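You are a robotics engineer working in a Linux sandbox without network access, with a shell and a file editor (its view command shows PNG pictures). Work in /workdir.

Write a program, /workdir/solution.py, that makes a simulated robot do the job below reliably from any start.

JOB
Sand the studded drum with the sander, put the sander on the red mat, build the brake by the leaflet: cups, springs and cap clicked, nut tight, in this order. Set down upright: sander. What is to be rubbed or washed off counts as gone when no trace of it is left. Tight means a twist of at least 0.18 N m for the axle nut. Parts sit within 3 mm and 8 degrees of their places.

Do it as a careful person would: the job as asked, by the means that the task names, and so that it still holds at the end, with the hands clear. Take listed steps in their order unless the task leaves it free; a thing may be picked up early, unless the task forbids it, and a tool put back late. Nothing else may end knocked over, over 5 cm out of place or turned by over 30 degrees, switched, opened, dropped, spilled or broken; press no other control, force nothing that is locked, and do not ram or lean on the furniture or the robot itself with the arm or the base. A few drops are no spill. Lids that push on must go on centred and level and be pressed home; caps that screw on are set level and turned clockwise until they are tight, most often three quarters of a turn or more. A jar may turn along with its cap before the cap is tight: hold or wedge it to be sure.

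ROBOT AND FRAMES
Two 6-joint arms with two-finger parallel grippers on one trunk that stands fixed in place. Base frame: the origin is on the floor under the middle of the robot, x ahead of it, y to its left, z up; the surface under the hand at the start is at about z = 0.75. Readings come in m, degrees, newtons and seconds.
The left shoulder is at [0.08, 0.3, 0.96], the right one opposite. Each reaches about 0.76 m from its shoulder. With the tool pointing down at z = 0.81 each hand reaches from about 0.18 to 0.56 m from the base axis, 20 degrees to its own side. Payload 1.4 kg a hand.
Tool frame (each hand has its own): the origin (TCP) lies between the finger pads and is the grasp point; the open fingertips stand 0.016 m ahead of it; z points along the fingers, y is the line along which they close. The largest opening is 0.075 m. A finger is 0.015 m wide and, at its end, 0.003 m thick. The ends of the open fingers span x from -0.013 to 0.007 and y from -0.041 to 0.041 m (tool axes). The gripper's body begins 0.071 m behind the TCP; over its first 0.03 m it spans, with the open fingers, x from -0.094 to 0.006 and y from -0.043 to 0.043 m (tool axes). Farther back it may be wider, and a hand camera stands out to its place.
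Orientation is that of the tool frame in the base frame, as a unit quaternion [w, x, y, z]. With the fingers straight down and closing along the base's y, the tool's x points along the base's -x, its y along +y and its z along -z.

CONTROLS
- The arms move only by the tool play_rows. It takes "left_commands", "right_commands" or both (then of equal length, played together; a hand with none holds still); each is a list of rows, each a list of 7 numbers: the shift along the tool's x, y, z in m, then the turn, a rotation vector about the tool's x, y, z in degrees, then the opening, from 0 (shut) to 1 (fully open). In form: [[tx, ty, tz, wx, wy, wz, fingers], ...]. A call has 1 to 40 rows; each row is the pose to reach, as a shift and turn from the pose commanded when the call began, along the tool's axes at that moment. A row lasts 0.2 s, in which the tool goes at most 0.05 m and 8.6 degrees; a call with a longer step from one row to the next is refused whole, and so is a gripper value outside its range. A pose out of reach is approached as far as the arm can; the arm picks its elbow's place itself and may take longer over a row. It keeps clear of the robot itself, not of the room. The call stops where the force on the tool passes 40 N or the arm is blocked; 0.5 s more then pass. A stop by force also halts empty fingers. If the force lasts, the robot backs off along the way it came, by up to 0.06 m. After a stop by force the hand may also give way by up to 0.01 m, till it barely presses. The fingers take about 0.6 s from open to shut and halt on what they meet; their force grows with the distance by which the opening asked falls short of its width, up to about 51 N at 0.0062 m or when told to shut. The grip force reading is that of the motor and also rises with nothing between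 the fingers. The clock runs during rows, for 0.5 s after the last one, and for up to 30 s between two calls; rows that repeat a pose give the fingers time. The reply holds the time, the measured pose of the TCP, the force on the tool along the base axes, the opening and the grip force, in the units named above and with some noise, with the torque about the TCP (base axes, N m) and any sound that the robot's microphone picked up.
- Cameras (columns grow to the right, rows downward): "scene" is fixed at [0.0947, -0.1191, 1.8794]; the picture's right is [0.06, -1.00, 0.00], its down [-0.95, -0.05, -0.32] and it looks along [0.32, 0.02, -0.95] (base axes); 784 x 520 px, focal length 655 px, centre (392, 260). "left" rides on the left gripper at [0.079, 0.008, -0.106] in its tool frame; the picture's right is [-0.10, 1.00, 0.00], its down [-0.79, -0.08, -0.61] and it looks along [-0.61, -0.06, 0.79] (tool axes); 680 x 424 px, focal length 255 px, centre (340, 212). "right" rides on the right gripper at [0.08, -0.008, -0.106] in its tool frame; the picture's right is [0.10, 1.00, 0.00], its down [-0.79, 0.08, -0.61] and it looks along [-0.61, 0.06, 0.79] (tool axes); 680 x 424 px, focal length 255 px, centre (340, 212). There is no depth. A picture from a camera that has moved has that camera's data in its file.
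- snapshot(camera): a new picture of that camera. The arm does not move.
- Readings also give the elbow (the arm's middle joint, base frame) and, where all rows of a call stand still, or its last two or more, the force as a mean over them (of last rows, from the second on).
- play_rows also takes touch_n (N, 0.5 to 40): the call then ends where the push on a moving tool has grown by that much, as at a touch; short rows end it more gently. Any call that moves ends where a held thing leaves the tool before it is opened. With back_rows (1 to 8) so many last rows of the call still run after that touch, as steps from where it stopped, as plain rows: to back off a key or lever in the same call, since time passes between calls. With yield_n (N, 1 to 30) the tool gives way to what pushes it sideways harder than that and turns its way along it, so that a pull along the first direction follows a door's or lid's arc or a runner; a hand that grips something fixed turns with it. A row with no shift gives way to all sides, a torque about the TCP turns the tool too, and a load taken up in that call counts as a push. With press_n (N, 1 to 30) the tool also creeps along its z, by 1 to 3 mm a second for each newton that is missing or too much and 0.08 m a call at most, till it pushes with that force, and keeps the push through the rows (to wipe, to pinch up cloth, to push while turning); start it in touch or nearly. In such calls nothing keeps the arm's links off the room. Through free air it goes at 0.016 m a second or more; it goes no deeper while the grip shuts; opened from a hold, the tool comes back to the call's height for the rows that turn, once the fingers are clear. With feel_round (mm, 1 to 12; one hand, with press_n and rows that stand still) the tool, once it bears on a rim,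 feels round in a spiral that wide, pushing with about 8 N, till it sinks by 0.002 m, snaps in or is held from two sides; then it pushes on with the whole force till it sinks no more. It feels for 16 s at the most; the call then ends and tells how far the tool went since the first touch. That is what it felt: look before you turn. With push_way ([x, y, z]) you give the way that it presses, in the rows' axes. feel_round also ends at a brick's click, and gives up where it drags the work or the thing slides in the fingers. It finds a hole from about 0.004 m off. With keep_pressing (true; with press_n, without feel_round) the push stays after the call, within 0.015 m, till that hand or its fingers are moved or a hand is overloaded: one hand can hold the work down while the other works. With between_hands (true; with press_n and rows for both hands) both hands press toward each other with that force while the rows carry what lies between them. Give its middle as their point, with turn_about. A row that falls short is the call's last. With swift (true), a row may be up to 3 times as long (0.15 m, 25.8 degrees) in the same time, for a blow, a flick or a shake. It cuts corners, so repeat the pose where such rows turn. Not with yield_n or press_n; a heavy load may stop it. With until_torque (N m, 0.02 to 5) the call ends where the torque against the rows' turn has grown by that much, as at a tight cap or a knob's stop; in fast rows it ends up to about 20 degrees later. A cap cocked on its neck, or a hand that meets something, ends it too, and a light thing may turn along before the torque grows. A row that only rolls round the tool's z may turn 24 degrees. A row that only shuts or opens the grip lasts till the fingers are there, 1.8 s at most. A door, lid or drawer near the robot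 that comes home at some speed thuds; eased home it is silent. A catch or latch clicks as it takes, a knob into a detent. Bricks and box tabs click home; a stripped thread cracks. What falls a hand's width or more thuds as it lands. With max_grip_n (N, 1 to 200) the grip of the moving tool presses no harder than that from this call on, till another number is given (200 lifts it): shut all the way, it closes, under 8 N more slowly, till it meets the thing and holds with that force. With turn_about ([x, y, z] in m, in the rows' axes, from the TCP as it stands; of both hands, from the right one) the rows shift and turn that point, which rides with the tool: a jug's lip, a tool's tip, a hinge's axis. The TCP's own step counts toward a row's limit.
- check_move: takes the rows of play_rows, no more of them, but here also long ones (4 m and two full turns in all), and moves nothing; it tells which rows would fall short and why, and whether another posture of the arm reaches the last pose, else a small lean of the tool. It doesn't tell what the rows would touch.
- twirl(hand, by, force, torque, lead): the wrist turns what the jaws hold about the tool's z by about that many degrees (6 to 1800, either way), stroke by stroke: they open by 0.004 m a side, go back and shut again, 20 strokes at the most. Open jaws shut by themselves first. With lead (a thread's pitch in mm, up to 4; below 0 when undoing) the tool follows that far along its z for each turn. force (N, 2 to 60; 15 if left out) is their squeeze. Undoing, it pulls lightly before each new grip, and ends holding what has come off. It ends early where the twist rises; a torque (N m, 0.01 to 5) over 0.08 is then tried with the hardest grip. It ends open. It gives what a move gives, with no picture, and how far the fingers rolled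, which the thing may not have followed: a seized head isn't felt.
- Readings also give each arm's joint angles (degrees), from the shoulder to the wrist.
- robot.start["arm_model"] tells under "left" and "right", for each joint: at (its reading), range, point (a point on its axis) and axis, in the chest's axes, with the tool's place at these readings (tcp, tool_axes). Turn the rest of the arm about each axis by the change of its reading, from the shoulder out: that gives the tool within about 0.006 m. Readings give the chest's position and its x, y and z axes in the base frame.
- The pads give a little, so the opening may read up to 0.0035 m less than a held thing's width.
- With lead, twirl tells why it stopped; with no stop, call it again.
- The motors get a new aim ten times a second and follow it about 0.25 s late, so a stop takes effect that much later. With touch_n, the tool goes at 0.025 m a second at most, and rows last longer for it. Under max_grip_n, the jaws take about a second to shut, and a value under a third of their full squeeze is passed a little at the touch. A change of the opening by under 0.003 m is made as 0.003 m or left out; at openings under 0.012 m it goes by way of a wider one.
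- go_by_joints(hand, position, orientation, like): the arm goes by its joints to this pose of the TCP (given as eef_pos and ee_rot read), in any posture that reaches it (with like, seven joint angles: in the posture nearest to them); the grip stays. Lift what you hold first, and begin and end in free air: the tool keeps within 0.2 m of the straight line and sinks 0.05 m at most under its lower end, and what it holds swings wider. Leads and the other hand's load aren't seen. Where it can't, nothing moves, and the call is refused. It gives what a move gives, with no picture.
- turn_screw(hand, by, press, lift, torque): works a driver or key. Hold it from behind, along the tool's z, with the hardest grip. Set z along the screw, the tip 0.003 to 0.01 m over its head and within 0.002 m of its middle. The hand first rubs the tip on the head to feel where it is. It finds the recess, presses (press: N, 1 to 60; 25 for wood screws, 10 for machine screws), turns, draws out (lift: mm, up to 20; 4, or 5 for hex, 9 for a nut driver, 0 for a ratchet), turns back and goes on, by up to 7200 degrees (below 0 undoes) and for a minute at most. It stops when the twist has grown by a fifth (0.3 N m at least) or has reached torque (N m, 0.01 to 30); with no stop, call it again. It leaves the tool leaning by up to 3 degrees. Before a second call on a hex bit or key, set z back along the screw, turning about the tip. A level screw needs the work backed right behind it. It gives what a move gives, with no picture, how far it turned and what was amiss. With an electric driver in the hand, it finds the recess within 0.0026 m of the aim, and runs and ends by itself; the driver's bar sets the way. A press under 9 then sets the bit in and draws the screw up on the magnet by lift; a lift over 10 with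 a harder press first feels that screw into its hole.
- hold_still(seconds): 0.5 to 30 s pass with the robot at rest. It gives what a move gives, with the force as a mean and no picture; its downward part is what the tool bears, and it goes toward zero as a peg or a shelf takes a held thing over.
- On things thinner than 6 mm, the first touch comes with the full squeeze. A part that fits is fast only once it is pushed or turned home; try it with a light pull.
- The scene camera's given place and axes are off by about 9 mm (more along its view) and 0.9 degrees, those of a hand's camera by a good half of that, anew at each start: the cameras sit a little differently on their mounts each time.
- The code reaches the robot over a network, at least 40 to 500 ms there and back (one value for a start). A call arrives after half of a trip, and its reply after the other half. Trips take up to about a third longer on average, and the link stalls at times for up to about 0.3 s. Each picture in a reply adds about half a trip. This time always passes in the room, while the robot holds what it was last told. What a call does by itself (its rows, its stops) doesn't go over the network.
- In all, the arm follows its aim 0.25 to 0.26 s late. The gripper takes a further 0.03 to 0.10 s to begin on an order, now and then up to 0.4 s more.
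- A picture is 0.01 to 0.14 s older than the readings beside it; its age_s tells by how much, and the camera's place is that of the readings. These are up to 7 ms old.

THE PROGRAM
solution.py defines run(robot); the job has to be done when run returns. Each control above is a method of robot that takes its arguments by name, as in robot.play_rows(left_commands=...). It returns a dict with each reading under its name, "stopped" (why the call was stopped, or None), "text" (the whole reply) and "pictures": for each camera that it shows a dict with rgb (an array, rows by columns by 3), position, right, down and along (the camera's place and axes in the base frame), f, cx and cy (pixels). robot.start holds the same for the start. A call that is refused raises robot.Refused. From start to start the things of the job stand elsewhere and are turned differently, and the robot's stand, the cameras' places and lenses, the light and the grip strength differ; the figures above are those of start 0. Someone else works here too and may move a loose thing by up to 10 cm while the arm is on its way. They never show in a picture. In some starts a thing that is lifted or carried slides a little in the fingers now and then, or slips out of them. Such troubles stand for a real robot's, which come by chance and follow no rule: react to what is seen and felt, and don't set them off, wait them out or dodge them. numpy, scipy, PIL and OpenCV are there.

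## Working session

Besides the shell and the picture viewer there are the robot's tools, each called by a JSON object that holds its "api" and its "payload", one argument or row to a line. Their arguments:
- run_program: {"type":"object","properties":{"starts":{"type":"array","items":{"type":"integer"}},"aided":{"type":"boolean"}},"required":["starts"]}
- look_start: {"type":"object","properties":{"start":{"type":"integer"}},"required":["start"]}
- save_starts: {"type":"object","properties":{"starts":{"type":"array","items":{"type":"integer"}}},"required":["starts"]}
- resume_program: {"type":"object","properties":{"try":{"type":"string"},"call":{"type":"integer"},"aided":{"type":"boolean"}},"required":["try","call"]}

Start 0 reads:
clock: 0.0
left_eef_pos: [0.3989, 0.3014, 0.8859]
left_ee_rot: [0.006, 0.005, 1.0, 0.005]
left_ft_force: [0.0, 0.8, -0.6]
left_wrist_torque: [-0.02, 0.01, -0.02]
left_opening: 0.075
left_grip_force: 0.0
left_joint angles: [0.1, 26.5, 0.0, 93.3, 59.6, 90.6, -0.5]
left_elbow: [0.1981, 0.3, 1.1959]
right_eef_pos: [0.3978, -0.3028, 0.8846]
right_ee_rot: [0.003, 0.002, 1.0, -0.005]
right_ft_force: [1.5, 0.3, 0.2]
right_wrist_torque: [0.03, -0.01, -0.04]
right_opening: 0.075
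right_grip_force: 0.1
right_joint angles: [-0.2, 26.6, 0.0, 93.5, 59.6, 90.6, 0.0]
right_elbow: [0.198, -0.3, 1.196]
chest position: [0.0001, 0.0002, 0.96]
chest axes: [[1.0, 0.0, 0.0], [0.0, 1.0, 0.0], [0.0, 0.0, 1.0]]
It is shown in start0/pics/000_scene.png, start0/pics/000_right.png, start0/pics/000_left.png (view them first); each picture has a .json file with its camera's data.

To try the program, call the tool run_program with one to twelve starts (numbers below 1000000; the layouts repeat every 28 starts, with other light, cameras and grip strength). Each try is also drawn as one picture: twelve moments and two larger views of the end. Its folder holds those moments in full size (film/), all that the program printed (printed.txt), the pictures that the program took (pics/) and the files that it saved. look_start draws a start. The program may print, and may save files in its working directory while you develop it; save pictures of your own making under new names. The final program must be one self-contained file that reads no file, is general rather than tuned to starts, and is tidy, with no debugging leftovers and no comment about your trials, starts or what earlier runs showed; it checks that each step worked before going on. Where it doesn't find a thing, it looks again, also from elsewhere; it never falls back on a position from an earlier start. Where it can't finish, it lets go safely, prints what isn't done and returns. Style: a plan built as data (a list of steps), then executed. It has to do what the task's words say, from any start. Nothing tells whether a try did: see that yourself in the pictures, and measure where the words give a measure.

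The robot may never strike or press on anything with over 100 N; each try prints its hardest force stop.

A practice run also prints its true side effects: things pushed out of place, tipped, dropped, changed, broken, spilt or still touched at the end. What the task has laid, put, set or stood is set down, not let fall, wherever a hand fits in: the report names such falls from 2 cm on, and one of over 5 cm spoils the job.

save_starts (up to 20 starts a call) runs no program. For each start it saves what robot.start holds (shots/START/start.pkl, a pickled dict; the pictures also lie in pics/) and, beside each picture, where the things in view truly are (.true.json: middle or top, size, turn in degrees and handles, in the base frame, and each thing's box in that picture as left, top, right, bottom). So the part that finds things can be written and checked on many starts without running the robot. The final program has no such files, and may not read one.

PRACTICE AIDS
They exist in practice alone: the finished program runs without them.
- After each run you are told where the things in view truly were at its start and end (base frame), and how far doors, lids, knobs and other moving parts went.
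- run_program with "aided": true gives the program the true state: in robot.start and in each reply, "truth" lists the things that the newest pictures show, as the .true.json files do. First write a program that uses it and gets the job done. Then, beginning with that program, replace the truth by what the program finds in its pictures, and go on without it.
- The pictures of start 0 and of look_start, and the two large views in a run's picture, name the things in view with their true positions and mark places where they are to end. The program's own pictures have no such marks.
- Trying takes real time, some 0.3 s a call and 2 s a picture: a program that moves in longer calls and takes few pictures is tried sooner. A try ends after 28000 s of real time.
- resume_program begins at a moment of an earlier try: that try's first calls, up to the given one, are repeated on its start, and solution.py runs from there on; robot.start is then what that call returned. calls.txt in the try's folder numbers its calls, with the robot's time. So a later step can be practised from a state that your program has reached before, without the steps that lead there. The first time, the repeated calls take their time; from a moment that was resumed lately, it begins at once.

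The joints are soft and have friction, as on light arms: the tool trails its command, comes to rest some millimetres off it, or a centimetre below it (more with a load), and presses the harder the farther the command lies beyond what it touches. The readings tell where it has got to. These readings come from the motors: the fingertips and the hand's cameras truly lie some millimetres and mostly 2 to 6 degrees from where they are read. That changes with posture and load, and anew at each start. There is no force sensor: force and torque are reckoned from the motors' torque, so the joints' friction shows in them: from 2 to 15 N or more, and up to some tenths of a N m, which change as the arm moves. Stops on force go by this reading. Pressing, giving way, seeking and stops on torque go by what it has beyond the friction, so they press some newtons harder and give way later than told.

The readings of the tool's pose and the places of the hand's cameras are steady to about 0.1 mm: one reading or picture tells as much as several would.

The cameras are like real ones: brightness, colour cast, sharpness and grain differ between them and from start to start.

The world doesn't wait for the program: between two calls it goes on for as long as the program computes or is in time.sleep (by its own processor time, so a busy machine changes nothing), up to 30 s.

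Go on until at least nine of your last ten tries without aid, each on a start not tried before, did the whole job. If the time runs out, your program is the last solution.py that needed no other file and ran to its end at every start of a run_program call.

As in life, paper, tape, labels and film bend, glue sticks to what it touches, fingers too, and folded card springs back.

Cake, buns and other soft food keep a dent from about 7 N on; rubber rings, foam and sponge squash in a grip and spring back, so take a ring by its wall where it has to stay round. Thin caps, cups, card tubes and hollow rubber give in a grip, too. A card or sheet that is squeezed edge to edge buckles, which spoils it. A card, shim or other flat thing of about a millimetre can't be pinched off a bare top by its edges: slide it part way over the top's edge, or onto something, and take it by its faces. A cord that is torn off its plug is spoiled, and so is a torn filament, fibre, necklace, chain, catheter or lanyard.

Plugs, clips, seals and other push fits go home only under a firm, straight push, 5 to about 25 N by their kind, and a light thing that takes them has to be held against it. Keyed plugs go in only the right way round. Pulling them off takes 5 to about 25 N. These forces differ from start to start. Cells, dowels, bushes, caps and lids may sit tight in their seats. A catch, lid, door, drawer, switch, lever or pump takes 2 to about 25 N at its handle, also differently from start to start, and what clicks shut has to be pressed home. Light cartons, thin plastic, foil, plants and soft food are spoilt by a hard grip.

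```bash
cd /workdir; ls -laR . | head -50; cat start0/pics/*.json; nproc; free -g; python3 --version
```

```text
.:
total 16
drwxr-xr-x  4 agent agent 4096 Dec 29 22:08 .
drwxr-xr-x 22 root  root  4096 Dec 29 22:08 ..
drwxr-xr-x  2 agent agent 4096 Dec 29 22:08 pics
drwxr-xr-x  3 agent agent 4096 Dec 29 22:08 start0

./pics:
total 8
drwxr-xr-x 2 agent agent 4096 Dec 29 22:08 .
drwxr-xr-x 4 agent agent 4096 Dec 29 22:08 ..

./start0:
total 12
drwxr-xr-x 3 agent agent 4096 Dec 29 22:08 .
drwxr-xr-x 4 agent agent 4096 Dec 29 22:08 ..
drwxr-xr-x 2 agent agent 4096 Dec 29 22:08 pics

./start0/pics:
total 1436
drwxr-xr-x 2 agent agent   4096 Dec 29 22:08 .
drwxr-xr-x 3 agent agent   4096 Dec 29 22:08 ..
-rw-r--r-- 1 agent agent    199 Jan  1  1970 000_left.json
-rw-r--r-- 1 agent agent 375280 Jan  1  1970 000_left.png
-rw-r--r-- 1 agent agent    199 Jan  1  1970 000_right.json
-rw-r--r-- 1 agent agent 410754 Jan  1  1970 000_right.png
-rw-r--r-- 1 agent agent    196 Jan  1  1970 000_scene.json
-rw-r--r-- 1 agent agent 656217 Jan  1  1970 000_scene.png
{"position": [0.3194, 0.3087, 0.9909], "right": [0.1076, 0.9942, 0.0117], "down": [0.7792, -0.0916, 0.6201], "along": [0.6174, -0.0576, -0.7845], "f": 255.0, "cx": 340.0, "cy": 212.0, "age_s": 0.024}{"position": [0.3169, -0.3094, 0.9906], "right": [-0.0952, 0.9953, -0.0115], "down": [0.7842, 0.0821, 0.615], "along": [0.6132, 0.0495, -0.7884], "f": 255.0, "cx": 340.0, "cy": 212.0, "age_s": 0.027}{"position": [0.0947, -0.1191, 1.8794], "right": [0.0568, -0.9984, 0.0], "down": [-0.947, -0.0539, -0.3165], "along": [0.316, 0.018, -0.9486], "f": 655.4, "cx": 392.0, "cy": 260.0, "age_s": 0.044}2
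               total        used        free      shared  buff/cache   available
Mem:               3           0           3           0           0           3
Swap:              0           0           0
Python 3.13.15
```

View /workdir/start0/pics/000_scene.png

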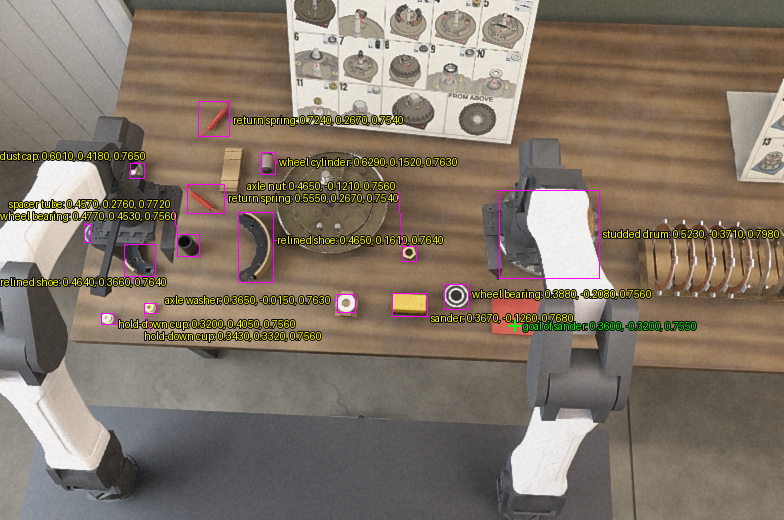

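View /workdir/start0/pics/000_right.png

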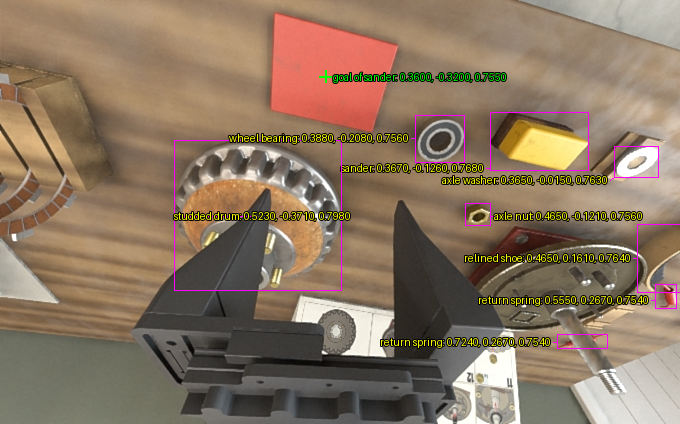

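View /workdir/start0/pics/000_left.png

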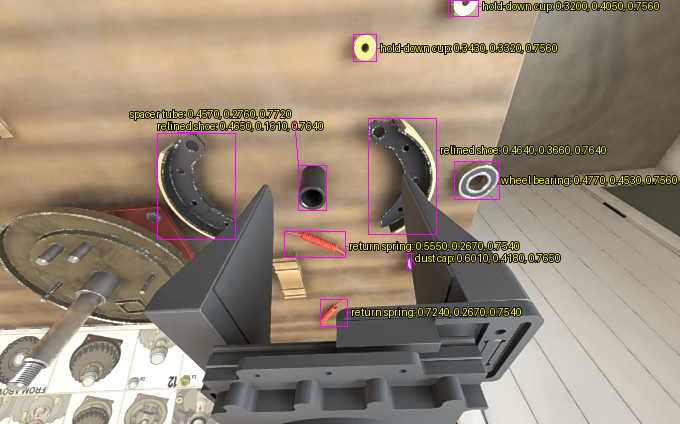

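{"api": "save_starts", "payload": {
  "starts": [0,1,2,3,4,5,6,7,8,9,10,11,12,13,14,15,16,17,18,19]
}}

```text
shots/0: start.pkl, pics/000_scene.true.json, pics/000_right.true.json, pics/000_left.true.json
shots/1: start.pkl, pics/000_scene.true.json, pics/000_right.true.json, pics/000_left.true.json
shots/2: start.pkl, pics/000_scene.true.json, pics/000_right.true.json, pics/000_left.true.json
shots/3: start.pkl, pics/000_scene.true.json, pics/000_right.true.json, pics/000_left.true.json
shots/4: start.pkl, pics/000_scene.true.json, pics/000_right.true.json, pics/000_left.true.json
shots/5: start.pkl, pics/000_scene.true.json, pics/000_right.true.json, pics/000_left.true.json
shots/6: start.pkl, pics/000_scene.true.json, pics/000_right.true.json, pics/000_left.true.json
shots/7: start.pkl, pics/000_scene.true.json, pics/000_right.true.json, pics/000_left.true.json
shots/8: start.pkl, pics/000_scene.true.json, pics/000_right.true.json, pics/000_left.true.json
shots/9: start.pkl, pics/000_scene.true.json, pics/000_right.true.json, pics/000_left.true.json
shots/10: start.pkl, pics/000_scene.true.json, pics/000_right.true.json, pics/000_left.true.json
shots/11: start.pkl, pics/000_scene.true.json, pics/000_right.true.json, pics/000_left.true.json
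shots/12: start.pkl, pics/000_scene.true.json, pics/000_right.true.json, pics/000_left.true.json
shots/13: start.pkl, pics/000_scene.true.json, pics/000_right.true.json, pics/000_left.true.json
shots/14: start.pkl, pics/000_scene.true.json, pics/000_right.true.json, pics/000_left.true.json
shots/15: start.pkl, pics/000_scene.true.json, pics/000_right.true.json, pics/000_left.true.json
shots/16: start.pkl, pics/000_scene.true.json, pics/000_right.true.json, pics/000_left.true.json
shots/17: start.pkl, pics/000_scene.true.json, pics/000_right.true.json, pics/000_left.true.json
shots/18: start.pkl, pics/000_scene.true.json, pics/000_right.true.json, pics/000_left.true.json
shots/19: start.pkl, pics/000_scene.true.json, pics/000_right.true.json, pics/000_left.true.json
```

{"api": "look_start", "payload": {
  "start": 1
}}

```text
clock: 0.0
left_eef_pos: [0.3991, 0.2968, 0.8856]
left_ee_rot: [0.006, 0.005, 1.0, -0.007]
left_ft_force: [-0.6, 0.5, -0.4]
left_wrist_torque: [0.0, -0.03, 0.01]
left_opening: 0.075
left_grip_force: 0.1
left_joint angles: [0.2, 26.6, 0.0, 93.3, 59.5, 89.2, -0.4]
left_elbow: [0.1979, 0.2991, 1.1958]
right_eef_pos: [0.3995, -0.3044, 0.8849]
right_ee_rot: [0.006, 0.0, 1.0, -0.007]
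right_ft_force: [-0.6, -0.6, 0.2]
right_wrist_torque: [-0.01, 0.0, -0.05]
right_opening: 0.075
right_grip_force: 0.1
right_joint angles: [-0.4, 26.6, 0.0, 93.3, 59.3, 90.7, -0.4]
right_elbow: [0.1979, -0.3011, 1.1962]
chest position: [0.0001, -0.0, 0.96]
chest axes: [[1.0, 0.0, 0.0], [0.0, 1.0, 0.0], [0.0, 0.0, 1.0]]
pictures: runs/002_start1/pics/000_scene.png, runs/002_start1/pics/000_right.png, runs/002_start1/pics/000_left.png
```

```bash
cd /workdir; ls -R shots/0 runs; cat shots/0/pics/000_scene.true.json; echo; python3 -c "
import pickle
d=pickle.load(open('shots/0/start.pkl','rb'))
for k,v in d.items():
    if k=='pictures':
        for c,p in v.items(): print(c,{a:(b.shape if hasattr(b,'shape') and b.ndim>1 else b) for a,b in p.items()})
    else: print(k,repr(v))
"; pip list 2>/dev/null; which gcc g++ cc clang
```

```text
runs:
002_start1

runs/002_start1:
pics

runs/002_start1/pics:
000_left.json
000_left.png
000_right.json
000_right.png
000_scene.json
000_scene.png

shots/0:
pics
start.pkl

shots/0/pics:
000_left.json
000_left.png
000_left.true.json
000_right.json
000_right.png
000_right.true.json
000_scene.json
000_scene.png
000_scene.true.json
{"time_s": 0.0, "things": [{"name": "sander", "centre": [0.367, -0.126, 0.768], "size": [0.06, 0.032, 0.036], "yaw": -90.0, "tilt": 0, "foot_top_z": [0.75, 0.786], "box": [392, 293, 427, 316]}, {"name": "studded drum", "centre": [0.523, -0.371, 0.798], "size": [0.189, 0.189, 0.096], "yaw": 101.0, "tilt": 0, "foot_top_z": [0.75, 0.846], "box": [499, 190, 599, 278]}, {"name": "red mat", "top": [0.36, -0.32, 0.755], "size": [0.096, 0.072], "yaw": -90.0}, {"name": "wheel cylinder", "centre": [0.629, 0.152, 0.763], "size": [0.038, 0.022, 0.027], "yaw": 180.0, "tilt": 0, "foot_top_z": [0.75, 0.777], "box": [261, 152, 275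, 174]}, {"name": "relined shoe", "centre": [0.464, 0.366, 0.764], "size": [0.066, 0.13, 0.028], "yaw": 89.0, "tilt": 180, "foot_top_z": [0.75, 0.778], "box": [124, 244, 155, 276]}, {"name": "wheel bearing", "centre": [0.477, 0.453, 0.756], "size": [0.042, 0.042, 0.012], "yaw": 87.0, "tilt": 0, "foot_top_z": [0.75, 0.762], "box": [84, 224, 91, 242]}, {"name": "relined shoe", "centre": [0.465, 0.161, 0.764], "size": [0.066, 0.13, 0.028], "yaw": -76.0, "tilt": 0, "foot_top_z": [0.75, 0.778], "box": [238, 212, 273, 282]}, {"name": "wheel bearing", "centre": [0.388, -0.208, 0.756], "size": [0.042, 0.042, 0.012], "yaw": 142.0, "tilt": 0, "foot_top_z": [0.75, 0.762], "box": [444, 284, 468, 309]}, {"name": "spacer tube", "centre": [0.457, 0.276, 0.772], "size": [0.027, 0.027, 0.044], "yaw": 149.0, "tilt": 0, "foot_top_z": [0.75, 0.794], "box": [177, 234, 199, 256]}, {"name": "axle washer", "centre": [0.365, -0.015, 0.763], "size": [0.032, 0.032, 0.003], "yaw": -90.0, "tilt": 0, "foot_top_z": [0.762, 0.765], "box": [337, 294, 355, 312]}, {"name": "hold-down cup", "centre": [0.32, 0.405, 0.756], "size": [0.017, 0.017, 0.012], "yaw": -104.0, "tilt": 0, "foot_top_z": [0.75, 0.762], "box": [101, 313, 114, 324]}, {"name": "hold-down cup", "centre": [0.343, 0.332, 0.756], "size": [0.017, 0.017, 0.012], "yaw": -99.0, "tilt": 0, "foot_top_z": [0.75, 0.762], "box": [144, 303, 156, 313]}, {"name": "return spring", "centre": [0.555, 0.267, 0.754], "size": [0.09, 0.011, 0.019], "yaw": -125.0, "tilt": 72, "foot_top_z": [0.746, 0.762], "box": [187, 184, 224, 213]}, {"name": "return spring", "centre": [0.724, 0.267, 0.754], "size": [0.09, 0.011, 0.019], "yaw": -31.0, "tilt": 72, "foot_top_z": [0.746, 0.762], "box": [198, 101, 229, 136]}, {"name": "axle nut", "centre": [0.465, -0.121, 0.756], "size":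 [0.025, 0.022, 0.012], "yaw": -44.0, "tilt": 0, "foot_top_z": [0.75, 0.762], "box": [402, 246, 416, 261]}, {"name": "dust cap", "centre": [0.601, 0.418, 0.765], "size": [0.059, 0.059, 0.03], "yaw": -26.0, "tilt": 0, "foot_top_z": [0.75, 0.78], "box": [130, 163, 144, 178]}]}
stopped None
text 'clock: 0.0\nleft_eef_pos: [0.3989, 0.3014, 0.8859]\nleft_ee_rot: [0.006, 0.005, 1.0, 0.005]\nleft_ft_force: [0.0, 0.8, -0.6]\nleft_wrist_torque: [-0.02, 0.01, -0.02]\nleft_opening: 0.075\nleft_grip_force: 0.0\nleft_joint angles: [0.1, 26.5, 0.0, 93.3, 59.6, 90.6, -0.5]\nleft_elbow: [0.1981, 0.3, 1.1959]\nright_eef_pos: [0.3978, -0.3028, 0.8846]\nright_ee_rot: [0.003, 0.002, 1.0, -0.005]\nright_ft_force: [1.5, 0.3, 0.2]\nright_wrist_torque: [0.03, -0.01, -0.04]\nright_opening: 0.075\nright_grip_force: 0.1\nright_joint angles: [-0.2, 26.6, 0.0, 93.5, 59.6, 90.6, 0.0]\nright_elbow: [0.198, -0.3, 1.196]\nchest position: [0.0001, 0.0002, 0.96]\nchest axes: [[1.0, 0.0, 0.0], [0.0, 1.0, 0.0], [0.0, 0.0, 1.0]]'
clock 0.0
left_eef_pos [0.3989, 0.3014, 0.8859]
left_ee_rot [0.006, 0.005, 1.0, 0.005]
left_ft_force [0.0, 0.8, -0.6]
left_wrist_torque [-0.02, 0.01, -0.02]
left_opening 0.075
left_grip_force 0.0
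left_joint angles [0.1, 26.5, 0.0, 93.3, 59.6, 90.6, -0.5]
left_elbow [0.1981, 0.3, 1.1959]
right_eef_pos [0.3978, -0.3028, 0.8846]
right_ee_rot [0.003, 0.002, 1.0, -0.005]
right_ft_force [1.5, 0.3, 0.2]
right_wrist_torque [0.03, -0.01, -0.04]
right_opening 0.075
right_grip_force 0.1
right_joint angles [-0.2, 26.6, 0.0, 93.5, 59.6, 90.6, 0.0]
right_elbow [0.198, -0.3, 1.196]
chest position [0.0001, 0.0002, 0.96]
chest axes [[1.0, 0.0, 0.0], [0.0, 1.0, 0.0], [0.0, 0.0, 1.0]]
scene {'position': array([ 0.0947, -0.1191,  1.8794]), 'right': array([ 0.0568, -0.9984,  0.    ]), 'down': array([-0.947 , -0.0539, -0.3165]), 'along': array([ 0.316 ,  0.018 , -0.9486]), 'f': 655.4, 'cx': 392.0, 'cy': 260.0, 'age_s': 0.044, 'rgb': (520, 784, 3)}
right {'position': array([ 0.3169, -0.3094,  0.9906]), 'right': array([-0.0952,  0.9953, -0.0115]), 'down': array([0.7842, 0.0821, 0.615 ]), 'along': array([ 0.6132,  0.0495, -0.7884]), 'f': 255.0, 'cx': 340.0, 'cy': 212.0, 'age_s': 0.027, 'rgb': (424, 680, 3)}
left {'position': array([0.3194, 0.3087, 0.9909]), 'right': array([0.1076, 0.9942, 0.0117]), 'down': array([ 0.7792, -0.0916,  0.6201]), 'along': array([ 0.6174, -0.0576, -0.7845]), 'f': 255.0, 'cx': 340.0, 'cy': 212.0, 'age_s': 0.024, 'rgb': (424, 680, 3)}
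arm_model {'left': {'at': [0.12, 26.51, 0.0, 93.26, 59.58, 90.58, -0.5], 'range': [[-148.0, 173.0], [-88.0, 118.0], [0.0, 0.0], [2.0, 175.0], [-88.0, 88.0], [2.0, 178.0], [-118.0, 118.0]], 'point': [[0.06, 0.3, -0.0409], [0.08, 0.2999, 0.0], [0.08, 0.2999, 0.0], [0.1978, 0.2997, 0.2362], [0.4403, 0.2992, 0.1667], [0.4806, 0.2991, 0.0932], [0.4416, 0.2995, 0.0574]], 'axis': [[0.0, 0.0, -1.0], [0.0021, 1.0, 0.0], [0.0, 0.0, 0.0], [0.0021, 1.0, 0.0], [0.0021, 1.0, 0.0], [0.9999, -0.0021, 0.0116], [-0.0116, -0.0101, 0.9999]], 'slides': [False, False, False, False, False, False, False], 'tcp': [0.3991, 0.3013, -0.0741], 'tool_axes': [[-0.9999, 0.0109, -0.0115], [0.0107, 0.9999, 0.0103], [0.0116, 0.0101, -0.9999]]}, 'right': {'at': [-0.15, 26.6, 0.0, 93.46, 59.64, 90.65, 0.01], 'range': [[-148.0, 173.0], [-88.0, 118.0], [0.0, 0.0], [2.0, 175.0], [-88.0, 88.0], [2.0, 178.0], [-118.0, 118.0]], 'point': [[0.06, -0.3, -0.0409], [0.08, -0.3, 0.0], [0.08, -0.3, 0.0], [0.1982, -0.3003, 0.2361], [0.4403, -0.301, 0.1653], [0.4802, -0.3011, 0.0915], [0.4409, -0.3014, 0.056]], 'axis': [[0.0, 0.0, 1.0], [0.0027, 1.0, 0.0], [0.0, 0.0, 0.0], [0.0027, 1.0, 0.0], [0.0027, 1.0, 0.0], [-1.0, 0.0027, -0.0051], [0.0051, -0.0113, -0.9999]], 'slides': [False, False, False, False, False, False, False], 'tcp': [0.3976, -0.3028, -0.0753], 'tool_axes': [[-1.0, 0.0028, -0.0051], [0.0029, 0.9999, -0.0113], [0.0051, -0.0113, -0.9999]]}}which: no gcc in (/usr/local/sbin:/usr/local/bin:/usr/sbin:/usr/bin:/sbin:/bin)
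which: no g++ in (/usr/local/sbin:/usr/local/bin:/usr/sbin:/usr/bin:/sbin:/bin)
which: no cc in (/usr/local/sbin:/usr/local/bin:/usr/sbin:/usr/bin:/sbin:/bin)
which: no clang in (/usr/local/sbin:/usr/local/bin:/usr/sbin:/usr/bin:/sbin:/bin)
```

View /workdir/runs/002_start1/pics/000_scene.png

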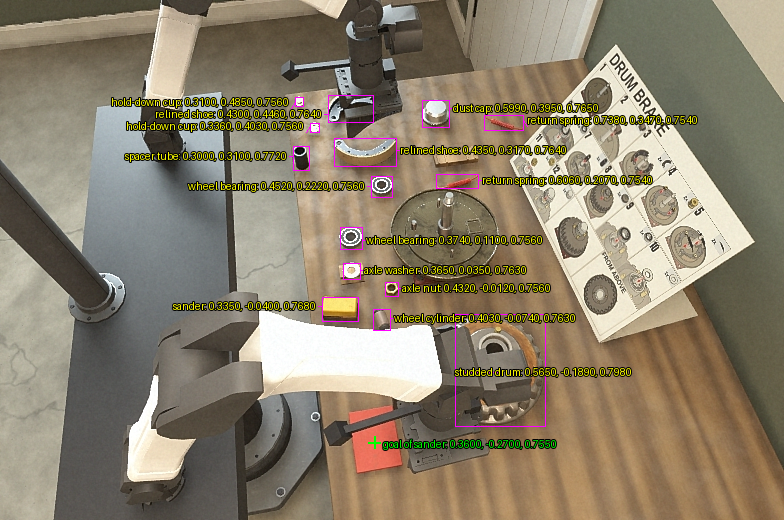

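{"api": "save_starts", "payload": {
  "starts": [20,21,22,23,24,25,26,27,28,29,30,31,32,33,34,35,36,37,38,39]
}}

```text
shots/20: start.pkl, pics/000_scene.true.json, pics/000_right.true.json, pics/000_left.true.json
shots/21: start.pkl, pics/000_scene.true.json, pics/000_right.true.json, pics/000_left.true.json
shots/22: start.pkl, pics/000_scene.true.json, pics/000_right.true.json, pics/000_left.true.json
shots/23: start.pkl, pics/000_scene.true.json, pics/000_right.true.json, pics/000_left.true.json
shots/24: start.pkl, pics/000_scene.true.json, pics/000_right.true.json, pics/000_left.true.json
shots/25: start.pkl, pics/000_scene.true.json, pics/000_right.true.json, pics/000_left.true.json
shots/26: start.pkl, pics/000_scene.true.json, pics/000_right.true.json, pics/000_left.true.json
shots/27: start.pkl, pics/000_scene.true.json, pics/000_right.true.json, pics/000_left.true.json
shots/28: start.pkl, pics/000_scene.true.json, pics/000_right.true.json, pics/000_left.true.json
shots/29: start.pkl, pics/000_scene.true.json, pics/000_right.true.json, pics/000_left.true.json
shots/30: start.pkl, pics/000_scene.true.json, pics/000_right.true.json, pics/000_left.true.json
shots/31: start.pkl, pics/000_scene.true.json, pics/000_right.true.json, pics/000_left.true.json
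shots/32: start.pkl, pics/000_scene.true.json, pics/000_right.true.json, pics/000_left.true.json
shots/33: start.pkl, pics/000_scene.true.json, pics/000_right.true.json, pics/000_left.true.json
shots/34: start.pkl, pics/000_scene.true.json, pics/000_right.true.json, pics/000_left.true.json
shots/35: start.pkl, pics/000_scene.true.json, pics/000_right.true.json, pics/000_left.true.json
shots/36: start.pkl, pics/000_scene.true.json, pics/000_right.true.json, pics/000_left.true.json
shots/37: start.pkl, pics/000_scene.true.json, pics/000_right.true.json, pics/000_left.true.json
shots/38: start.pkl, pics/000_scene.true.json, pics/000_right.true.json, pics/000_left.true.json
shots/39: start.pkl, pics/000_scene.true.json, pics/000_right.true.json, pics/000_left.true.json
```

```bash
cd /workdir; mkdir -p tmp; python3 -c "
import numpy, scipy, cv2, PIL; print(numpy.__version__, scipy.__version__, cv2.__version__, PIL.__version__)
import pkgutil; print([m.name for m in pkgutil.iter_modules() if 'site-packages' in str(getattr(m.module_finder,'path',''))])
"; cat > tmp/mont.py <<'E'
import sys,cv2,numpy as np
def mont(files,out,cols=2,scale=1.0,labels=None):
    ims=[cv2.imread(f) if isinstance(f,str) else f for f in files]
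    ims=[cv2.resize(i,None,fx=scale,fy=scale,interpolation=cv2.INTER_AREA if scale<1 else cv2.INTER_CUBIC) for i in ims]
    h=max(i.shape[0] for i in ims);w=max(i.shape[1] for i in ims)
    rows=(len(ims)+cols-1)//cols
    o=np.zeros((rows*h,cols*w,3),np.uint8)
    for k,i in enumerate(ims):
        r,c=divmod(k,cols);o[r*h:r*h+i.shape[0],c*w:c*w+i.shape[1]]=i
        if labels: cv2.putText(o,str(labels[k]),(c*w+4,r*h+16),0,0.5,(0,255,255),1)
    cv2.imwrite(out,o)
if __name__=='__main__':
    mont(sys.argv[4:],sys.argv[1],int(sys.argv[2]),float(sys.argv[3]),[f[-28:] for f in sys.argv[4:]])
E
python3 tmp/mont.py tmp/m1.png 3 0.8 shots/{0,1,2,3,4,5,6,7,8}/pics/000_scene.png
```

```text
2.3.5 1.16.1 4.12.0 12.3.0
['OpenGL', 'PIL', 'absl', 'etils', 'fsspec', 'glfw', 'importlib_resources', 'mujoco', 'numpy', 'scipy', 'typing_extensions', 'zipp']
```

View /workdir/tmp/m1.png

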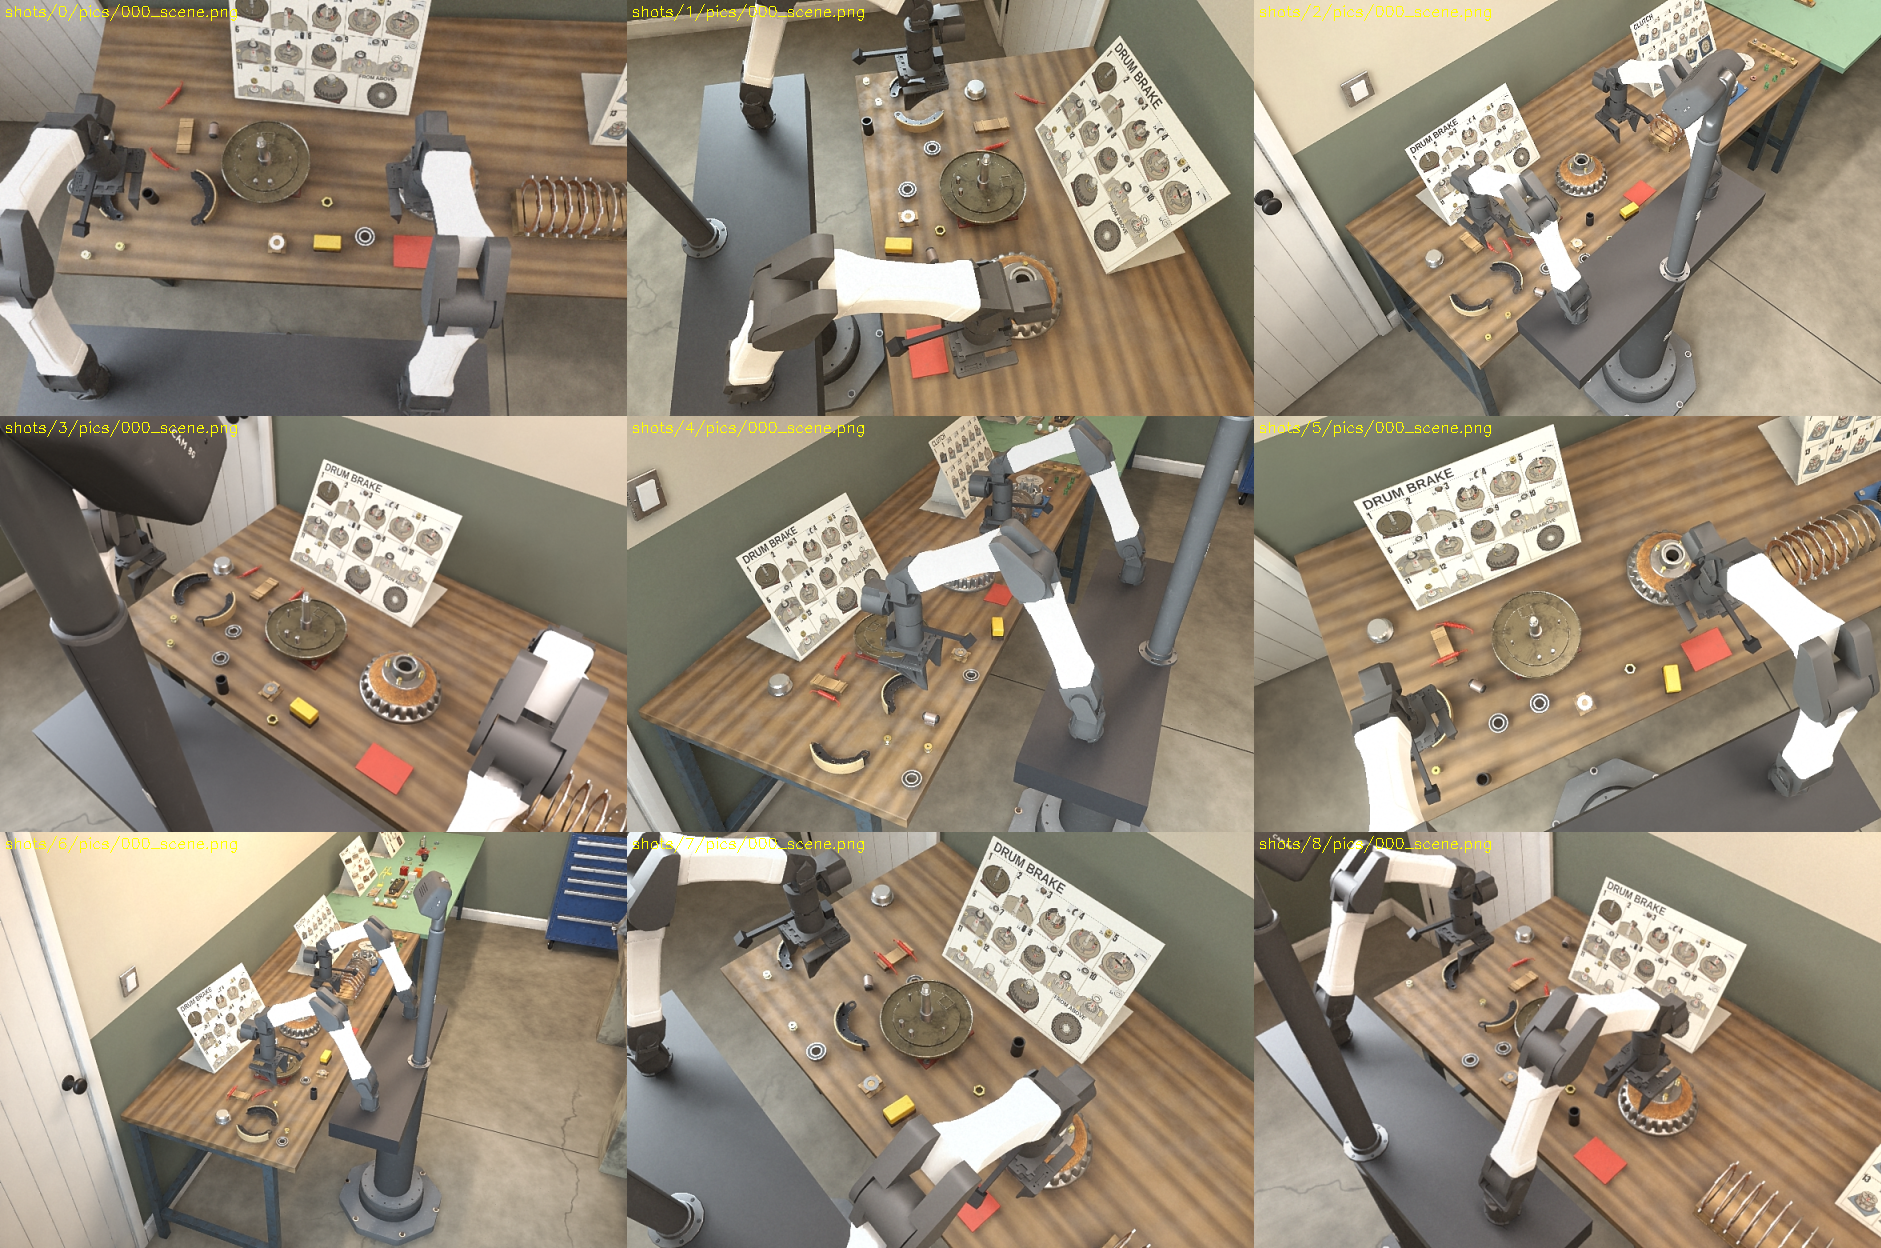

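```bash
cd /workdir; cat > tmp/lay.py <<'E'
import json,glob,sys
def truth(s):
    T={}
    for c in ['scene','left','right']:
        for t in json.load(open(f'shots/{s}/pics/000_{c}.true.json'))['things']:
            p=t.get('centre',t.get('top'))
            T[(t['name'],tuple(p))]=t
    return list(T.values())
if __name__=='__main__':
    import collections
    by=collections.defaultdict(list)
    for s in range(40):
        for t in truth(s): by[t['name']].append((s,t))
    for n,l in by.items():
        print(n,len(l),l[0][1]['size'],set(tuple(t['size']) for s,t in l), set(k for s,t in l for k in t))
        print('   ',' '.join(f"{s}:({t.get('centre',t.get('top'))[0]*1000:.0f},{t.get('centre',t.get('top'))[1]*1000:.0f},{t.get('centre',t.get('top'))[2]*1000-750:.0f}|{t['yaw']:.0f},{t.get('tilt')})" for s,t in l if s<28))
E
python3 tmp/lay.py
```

```text
sander 40 [0.06, 0.032, 0.036] {(0.06, 0.032, 0.036)} {'foot_top_z', 'tilt', 'yaw', 'centre', 'name', 'box', 'size'}
    0:(367,-126,18|-90,0) 1:(335,-40,18|-12,0) 2:(227,-125,18|-100,0) 3:(309,84,18|87,0) 4:(358,-43,18|-68,0) 5:(331,-212,18|-19,0) 6:(333,-4,18|89,0) 7:(370,-52,18|-5,0) 8:(327,-130,18|-166,0) 9:(325,-170,18|-1,0) 10:(375,-229,18|-90,0) 11:(303,-164,18|72,0) 12:(342,-161,18|21,0) 13:(256,-91,18|-95,0) 14:(456,-97,18|5,0) 15:(277,-119,18|-70,0) 16:(342,-94,18|43,0) 17:(455,-292,18|-91,0) 18:(309,-50,18|45,0) 19:(388,-52,18|132,0) 20:(311,-297,18|-95,0) 21:(340,-103,18|-138,0) 22:(449,123,18|72,0) 23:(285,-61,18|177,0) 24:(343,-138,18|-103,0) 25:(340,-28,18|-92,0) 26:(357,-212,18|-152,0) 27:(392,-74,18|44,0)
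studded drum 40 [0.189, 0.189, 0.096] {(0.189, 0.189, 0.096)} {'foot_top_z', 'tilt', 'yaw', 'centre', 'name', 'box', 'size'}
    0:(523,-371,48|101,0) 1:(565,-189,48|-159,0) 2:(456,-133,48|-69,0) 3:(500,-48,48|147,0) 4:(544,-273,48|36,0) 5:(573,-327,48|-104,0) 6:(525,-188,48|90,0) 7:(547,-283,48|-92,0) 8:(518,-310,48|7,0) 9:(511,-270,48|-90,0) 10:(531,-201,48|92,0) 11:(463,-282,48|15,0) 12:(506,-179,48|-5,0) 13:(444,-170,48|-126,0) 14:(547,-264,48|-1,0) 15:(502,-172,48|12,0) 16:(518,-207,48|66,0) 17:(620,-390,48|-63,0) 18:(483,-121,48|5,0) 19:(537,-225,48|85,0) 20:(481,-335,48|92,0) 21:(556,-184,48|153,0) 22:(663,164,48|-116,0) 23:(497,-168,48|108,0) 24:(550,-166,48|51,0) 25:(517,-157,48|177,0) 26:(566,-295,48|-1,0) 27:(579,-204,48|-42,0)
red mat 38 [0.096, 0.072] {(0.096, 0.072)} {'name', 'yaw', 'size', 'top'}
    0:(360,-320,5|-90,None) 1:(360,-270,5|-90,None) 2:(260,-220,5|-90,None) 3:(310,-120,5|-90,None) 4:(410,-220,5|-90,None) 5:(360,-320,5|-90,None) 6:(310,-220,5|-90,None) 7:(360,-270,5|-90,None) 8:(310,-320,5|-90,None) 9:(310,-320,5|-90,None) 10:(310,-270,5|-90,None) 11:(310,-320,5|-90,None) 12:(310,-270,5|-90,None) 13:(260,-220,5|-90,None) 14:(360,-220,5|-90,None) 15:(310,-220,5|-90,None) 16:(360,-270,5|-90,None) 17:(360,-370,5|-90,None) 18:(310,-170,5|-90,None) 19:(360,-270,5|-90,None) 21:(360,-220,5|-90,None) 22:(552,28,5|-45,None) 23:(310,-220,5|-90,None) 24:(360,-270,5|-90,None) 25:(360,-170,5|-90,None) 26:(360,-320,5|-90,None) 27:(410,-220,5|-90,None)
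wheel cylinder 39 [0.038, 0.022, 0.027] {(0.038, 0.022, 0.027)} {'foot_top_z', 'tilt', 'yaw', 'centre', 'name', 'box', 'size'}
    0:(629,152,13|180,0) 1:(403,-74,13|101,0) 2:(223,292,13|-157,0) 3:(509,333,13|-20,0) 4:(390,324,13|3,0) 5:(497,185,13|38,0) 6:(454,-64,13|-2,0) 7:(516,245,13|56,0) 8:(772,255,13|-157,0) 9:(757,262,13|131,0) 10:(637,170,13|-38,0) 11:(390,173,13|35,0) 12:(662,298,13|-84,0) 13:(216,118,13|-95,0) 14:(692,442,13|165,0) 15:(489,488,13|-118,0) 16:(790,369,13|2,0) 17:(394,22,13|146,0) 18:(494,41,13|-28,0) 19:(522,290,13|-174,0) 20:(649,342,13|163,0) 21:(795,331,13|-169,0) 22:(526,510,13|-19,0) 23:(317,330,13|-131,0) 24:(366,378,13|72,0) 25:(336,418,13|-85,0) 26:(781,299,13|-48,0) 27:(405,217,13|103,0)
relined shoe 80 [0.066, 0.13, 0.028] {(0.066, 0.13, 0.028)} {'foot_top_z', 'tilt', 'yaw', 'centre', 'name', 'box', 'size'}
    0:(464,366,14|89,180) 0:(465,161,14|-76,0) 1:(430,446,14|99,180) 1:(435,317,14|-92,0) 2:(345,468,14|118,180) 2:(334,321,14|-86,0) 3:(441,582,14|89,180) 3:(429,457,14|-84,0) 4:(528,503,14|96,180) 4:(498,281,14|2,0) 5:(434,408,14|83,180) 5:(468,292,14|-115,0) 6:(428,486,14|91,180) 6:(429,392,14|-92,0) 7:(450,443,14|104,180) 7:(415,173,14|165,0) 8:(452,379,14|111,180) 8:(432,153,14|-82,0) 9:(438,381,14|91,180) 9:(364,144,14|-84,0) 10:(460,442,14|104,180) 10:(332,164,14|49,0) 11:(436,403,14|92,180) 11:(422,261,14|-89,0) 12:(408,420,14|93,180) 12:(346,216,14|-100,0) 13:(367,498,14|70,180) 13:(297,229,14|-9,0) 14:(417,466,14|89,180) 14:(495,289,14|36,0) 15:(342,446,14|65,180) 15:(426,299,14|-143,0) 16:(466,467,14|92,180) 16:(444,314,14|-61,0) 17:(437,336,14|76,180) 17:(426,218,14|-88,0) 18:(400,544,14|110,180) 18:(389,424,14|-79,0) 19:(470,421,14|90,180) 19:(329,243,14|-133,0) 20:(468,269,14|99,180) 20:(393,103,14|36,0) 21:(460,465,14|78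,180) 21:(414,339,14|-115,0) 22:(150,602,14|123,180) 22:(188,480,14|-42,0) 23:(436,477,14|117,180) 23:(420,369,14|-90,0) 24:(484,415,14|77,180) 24:(422,275,14|-97,0) 25:(434,552,14|97,180) 25:(421,342,14|-179,0) 26:(471,394,14|107,180) 26:(450,258,14|-90,0) 27:(468,487,14|94,180) 27:(484,395,14|-92,0)
wheel bearing 79 [0.042, 0.042, 0.012] {(0.042, 0.042, 0.012)} {'foot_top_z', 'tilt', 'yaw', 'centre', 'name', 'box', 'size'}
    0:(477,453,6|87,0) 0:(388,-208,6|142,0) 1:(452,222,6|77,0) 1:(374,110,6|39,0) 2:(207,110,6|-92,0) 2:(270,219,6|85,0) 3:(313,341,6|-170,0) 3:(396,377,6|-172,0) 4:(360,486,6|12,0) 4:(360,151,6|179,0) 5:(406,76,6|166,0) 5:(404,175,6|-71,0) 6:(314,484,6|-94,0) 6:(361,151,6|123,0) 7:(601,178,6|94,0) 7:(323,175,6|84,0) 8:(279,96,6|-62,0) 8:(363,69,6|17,0) 9:(464,267,6|11,0) 9:(338,287,6|98,0) 10:(288,468,6|-126,0) 11:(298,224,6|-130,0) 11:(310,131,6|-16,0) 12:(362,114,6|-60,0) 12:(462,496,6|99,0) 13:(353,383,6|-139,0) 13:(252,11,6|104,0) 14:(401,151,6|45,0) 14:(371,246,6|-60,0) 15:(676,434,6|-89,0) 15:(285,176,6|-78,0) 16:(331,99,6|155,0) 16:(358,202,6|174,0) 17:(438,-122,6|-57,0) 17:(420,-49,6|94,0) 18:(457,315,6|-15,0) 18:(380,240,6|-93,0) 19:(342,123,6|-11,0) 19:(325,477,6|14,0) 20:(508,182,6|14,0) 20:(356,-190,6|-146,0) 21:(427,61,6|51,0) 21:(313,240,6|-166,0) 22:(278,352,6|-47,0) 22:(391,201,6|-54,0) 23:(335,256,6|-63,0) 23:(317,184,6|-81,0) 24:(345,108,6|-36,0) 24:(406,184,6|49,0) 25:(403,221,6|-68,0) 25:(339,305,6|-155,0) 26:(334,260,6|-3,0) 26:(348,116,6|-31,0) 27:(356,509,6|106,0) 27:(437,9,6|73,0)
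spacer tube 40 [0.027, 0.027, 0.044] {(0.027, 0.027, 0.044)} {'foot_top_z', 'tilt', 'yaw', 'centre', 'name', 'box', 'size'}
    0:(457,276,22|149,0) 1:(300,310,22|-127,0) 2:(297,-8,22|30,0) 3:(253,275,22|-36,0) 4:(589,-22,22|-118,0) 5:(308,246,22|95,0) 6:(297,225,22|79,0) 7:(652,-104,22|76,0) 8:(340,-209,22|151,0) 9:(280,307,22|-141,0) 10:(368,263,22|-107,0) 11:(374,-60,22|21,0) 12:(303,-87,22|164,0) 13:(405,1,22|-6,0) 14:(523,-16,22|-170,0) 15:(378,20,22|63,0) 16:(505,200,22|-92,0) 17:(539,167,22|13,0) 18:(384,29,22|-13,0) 19:(430,76,22|62,0) 20:(367,-11,22|38,0) 21:(331,166,22|156,0) 22:(338,503,22|101,0) 23:(436,-5,22|58,0) 24:(425,61,22|-174,0) 25:(685,248,22|-50,0) 26:(361,324,22|168,0) 27:(634,-3,22|22,0)
axle washer 40 [0.032, 0.032, 0.003] {(0.032, 0.032, 0.003)} {'foot_top_z', 'tilt', 'yaw', 'centre', 'name', 'box', 'size'}
    0:(365,-15,13|-90,0) 1:(365,35,13|-90,0) 2:(265,85,13|-90,0) 3:(315,185,13|-90,0) 4:(415,85,13|-90,0) 5:(365,-15,13|-90,0) 6:(315,85,13|-90,0) 7:(365,35,13|-90,0) 8:(315,-15,13|-90,0) 9:(315,-15,13|-90,0) 10:(315,35,13|-90,0) 11:(315,-15,13|-90,0) 12:(315,35,13|-90,0) 13:(265,85,13|-90,0) 14:(365,85,13|-90,0) 15:(315,85,13|-90,0) 16:(365,35,13|-90,0) 17:(365,-65,13|-90,0) 18:(315,135,13|-90,0) 19:(365,35,13|-90,0) 20:(315,-115,13|-90,0) 21:(365,85,13|-90,0) 22:(339,247,13|-45,0) 23:(315,85,13|-90,0) 24:(365,35,13|-90,0) 25:(365,135,13|-90,0) 26:(365,-15,13|-90,0) 27:(415,85,13|-90,0)
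hold-down cup 79 [0.017, 0.017, 0.012] {(0.017, 0.017, 0.012)} {'foot_top_z', 'tilt', 'yaw', 'centre', 'name', 'size'}
    0:(320,405,6|-104,0) 0:(343,332,6|-99,0) 1:(310,485,6|-35,0) 1:(336,403,6|92,0) 2:(225,497,6|74,0) 2:(237,410,6|-74,0) 3:(337,534,6|82,0) 3:(274,476,6|-118,0) 4:(454,414,6|-64,0) 4:(363,398,6|105,0) 5:(368,334,6|-149,0) 6:(321,427,6|-10,0) 6:(418,312,6|-56,0) 7:(354,423,6|-5,0) 7:(321,264,6|78,0) 8:(331,441,6|160,0) 8:(432,237,6|101,0) 9:(335,417,6|-149,0) 9:(353,217,6|95,0) 10:(379,309,6|110,0) 10:(296,309,6|-95,0) 11:(279,388,6|13,0) 11:(368,336,6|126,0) 12:(297,428,6|-84,0) 12:(279,368,6|-89,0) 13:(268,478,6|1,0) 13:(283,359,6|-146,0) 14:(408,542,6|-49,0) 14:(330,371,6|122,0) 15:(302,541,6|-95,0) 15:(324,296,6|-42,0) 16:(316,385,6|2,0) 16:(406,215,6|176,0) 17:(330,330,6|-145,0) 17:(300,227,6|-148,0) 18:(272,531,6|-45,0) 18:(280,411,6|10,0) 19:(339,342,6|64,0) 19:(355,391,6|131,0) 20:(325,318,6|105,0) 20:(355,207,6|-148,0) 21:(312,524,6|-43,0) 21:(323,433,6|-164,0) 22:(75,450,6|-132,0) 22:(50,511,6|41,0) 23:(338,470,6|-80,0) 23:(258,281,6|168,0) 24:(533,488,6|-8,0) 24:(375,440,6|-128,0) 25:(359,473,6|58,0) 25:(426,434,6|159,0) 26:(323,395,6|93,0) 26:(309,325,6|-139,0) 27:(445,307,6|-9,0) 27:(407,293,6|12,0)
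return spring 78 [0.09, 0.011, 0.019] {(0.09, 0.011, 0.019)} {'foot_top_z', 'tilt', 'yaw', 'centre', 'name', 'box', 'size'}
    0:(555,267,4|-125,72) 0:(724,267,4|-31,72) 1:(606,207,4|10,72) 1:(738,347,4|-35,72) 2:(470,283,4|177,72) 2:(423,251,4|-15,72) 3:(596,339,4|-1,72) 3:(599,506,4|-13,72) 4:(651,357,4|-7,72) 4:(680,239,4|98,72) 5:(585,220,12|-90,0) 5:(648,183,4|56,72) 6:(491,283,4|58,72) 6:(595,320,12|-90,0) 7:(585,270,12|-90,0) 7:(645,270,12|-90,0) 8:(614,287,4|171,72) 8:(588,141,4|-126,72) 9:(549,322,4|123,72) 10:(484,254,4|122,72) 10:(601,361,4|169,72) 11:(597,320,4|-168,72) 11:(600,106,4|71,72) 12:(495,218,4|-54,72) 13:(427,271,4|173,72) 13:(581,201,4|72,72) 14:(585,320,12|-90,0) 14:(645,320,12|-90,0) 15:(535,320,12|-90,0) 15:(619,241,4|-106,72) 16:(587,221,4|18,72) 16:(681,127,4|-93,72) 17:(594,104,4|111,72) 17:(661,79,4|97,72) 18:(529,442,4|10,72) 18:(595,370,12|-90,0) 19:(585,270,12|-90,0) 19:(602,391,4|-169,72) 20:(557,60,4|135,72) 20:(595,120,12|-90,0) 21:(585,320,12|-90,0) 21:(778,400,4|5,72) 22:(329,569,12|-45,0) 22:(354,662,4|-159,72) 23:(513,272,4|-142,72) 23:(613,195,4|-82,72) 24:(653,217,4|-140,72) 24:(625,376,4|-17,72) 25:(548,442,4|15,72) 25:(708,381,4|-94,72) 26:(585,220,12|-90,0) 26:(653,120,4|-36,72) 27:(497,230,4|-106,72) 27:(705,288,4|70,72)
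axle nut 38 [0.025, 0.022, 0.012] {(0.025, 0.022, 0.012)} {'foot_top_z', 'tilt', 'yaw', 'centre', 'name', 'box', 'size'}
    0:(465,-121,6|-44,0) 1:(432,-12,6|-23,0) 3:(258,131,6|-68,0) 4:(419,10,6|-68,0) 5:(391,-140,6|-106,0) 6:(488,1,6|-101,0) 7:(525,-121,6|42,0) 8:(395,-142,6|-48,0) 9:(366,-85,6|124,0) 10:(380,-63,6|116,0) 11:(387,-115,6|-12,0) 12:(371,-70,6|-109,0) 13:(336,56,6|-11,0) 14:(323,-61,6|-129,0) 16:(513,-45,6|81,0) 17:(514,-214,6|47,0) 18:(265,14,6|15,0) 19:(393,-130,6|36,0) 20:(447,-207,6|17,0) 21:(454,-15,6|-128,0) 22:(431,254,6|-145,0) 23:(316,12,6|39,0) 24:(384,-25,6|-144,0) 25:(426,34,6|-78,0) 26:(396,-103,6|-164,0) 27:(368,41,6|58,0)
dust cap 40 [0.059, 0.059, 0.03] {(0.059, 0.059, 0.03)} {'foot_top_z', 'tilt', 'yaw', 'centre', 'name', 'box', 'size'}
    0:(601,418,15|-26,0) 1:(599,395,15|43,0) 2:(552,442,15|35,0) 3:(565,577,15|91,0) 4:(769,375,15|109,0) 5:(711,340,15|123,0) 6:(564,453,15|-28,0) 7:(713,447,15|67,0) 8:(706,373,15|19,0) 9:(640,380,15|82,0) 10:(769,292,15|-95,0) 11:(689,398,15|-70,0) 12:(588,382,15|-96,0) 13:(635,478,15|108,0) 14:(615,424,15|179,0) 15:(598,453,15|-74,0) 16:(683,387,15|-53,0) 17:(650,347,15|78,0) 18:(559,535,15|141,0) 19:(737,352,15|-58,0) 20:(716,249,15|-67,0) 21:(605,508,15|108,0) 22:(310,737,15|-36,0) 23:(629,410,15|38,0) 24:(639,470,15|4,0) 25:(667,534,15|53,0) 26:(606,357,15|50,0) 27:(616,403,15|104,0)
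cork-lined disc 9 [0.128, 0.128, 0.003] {(0.128, 0.128, 0.003)} {'foot_top_z', 'tilt', 'yaw', 'centre', 'name', 'box', 'size'}
    2:(355,-450,69|0,90) 5:(455,-550,69|0,90) 9:(405,-550,69|0,90) 10:(405,-500,69|0,90) 12:(405,-500,69|0,90) 15:(405,-450,69|0,90) 20:(405,-650,69|0,90)
```

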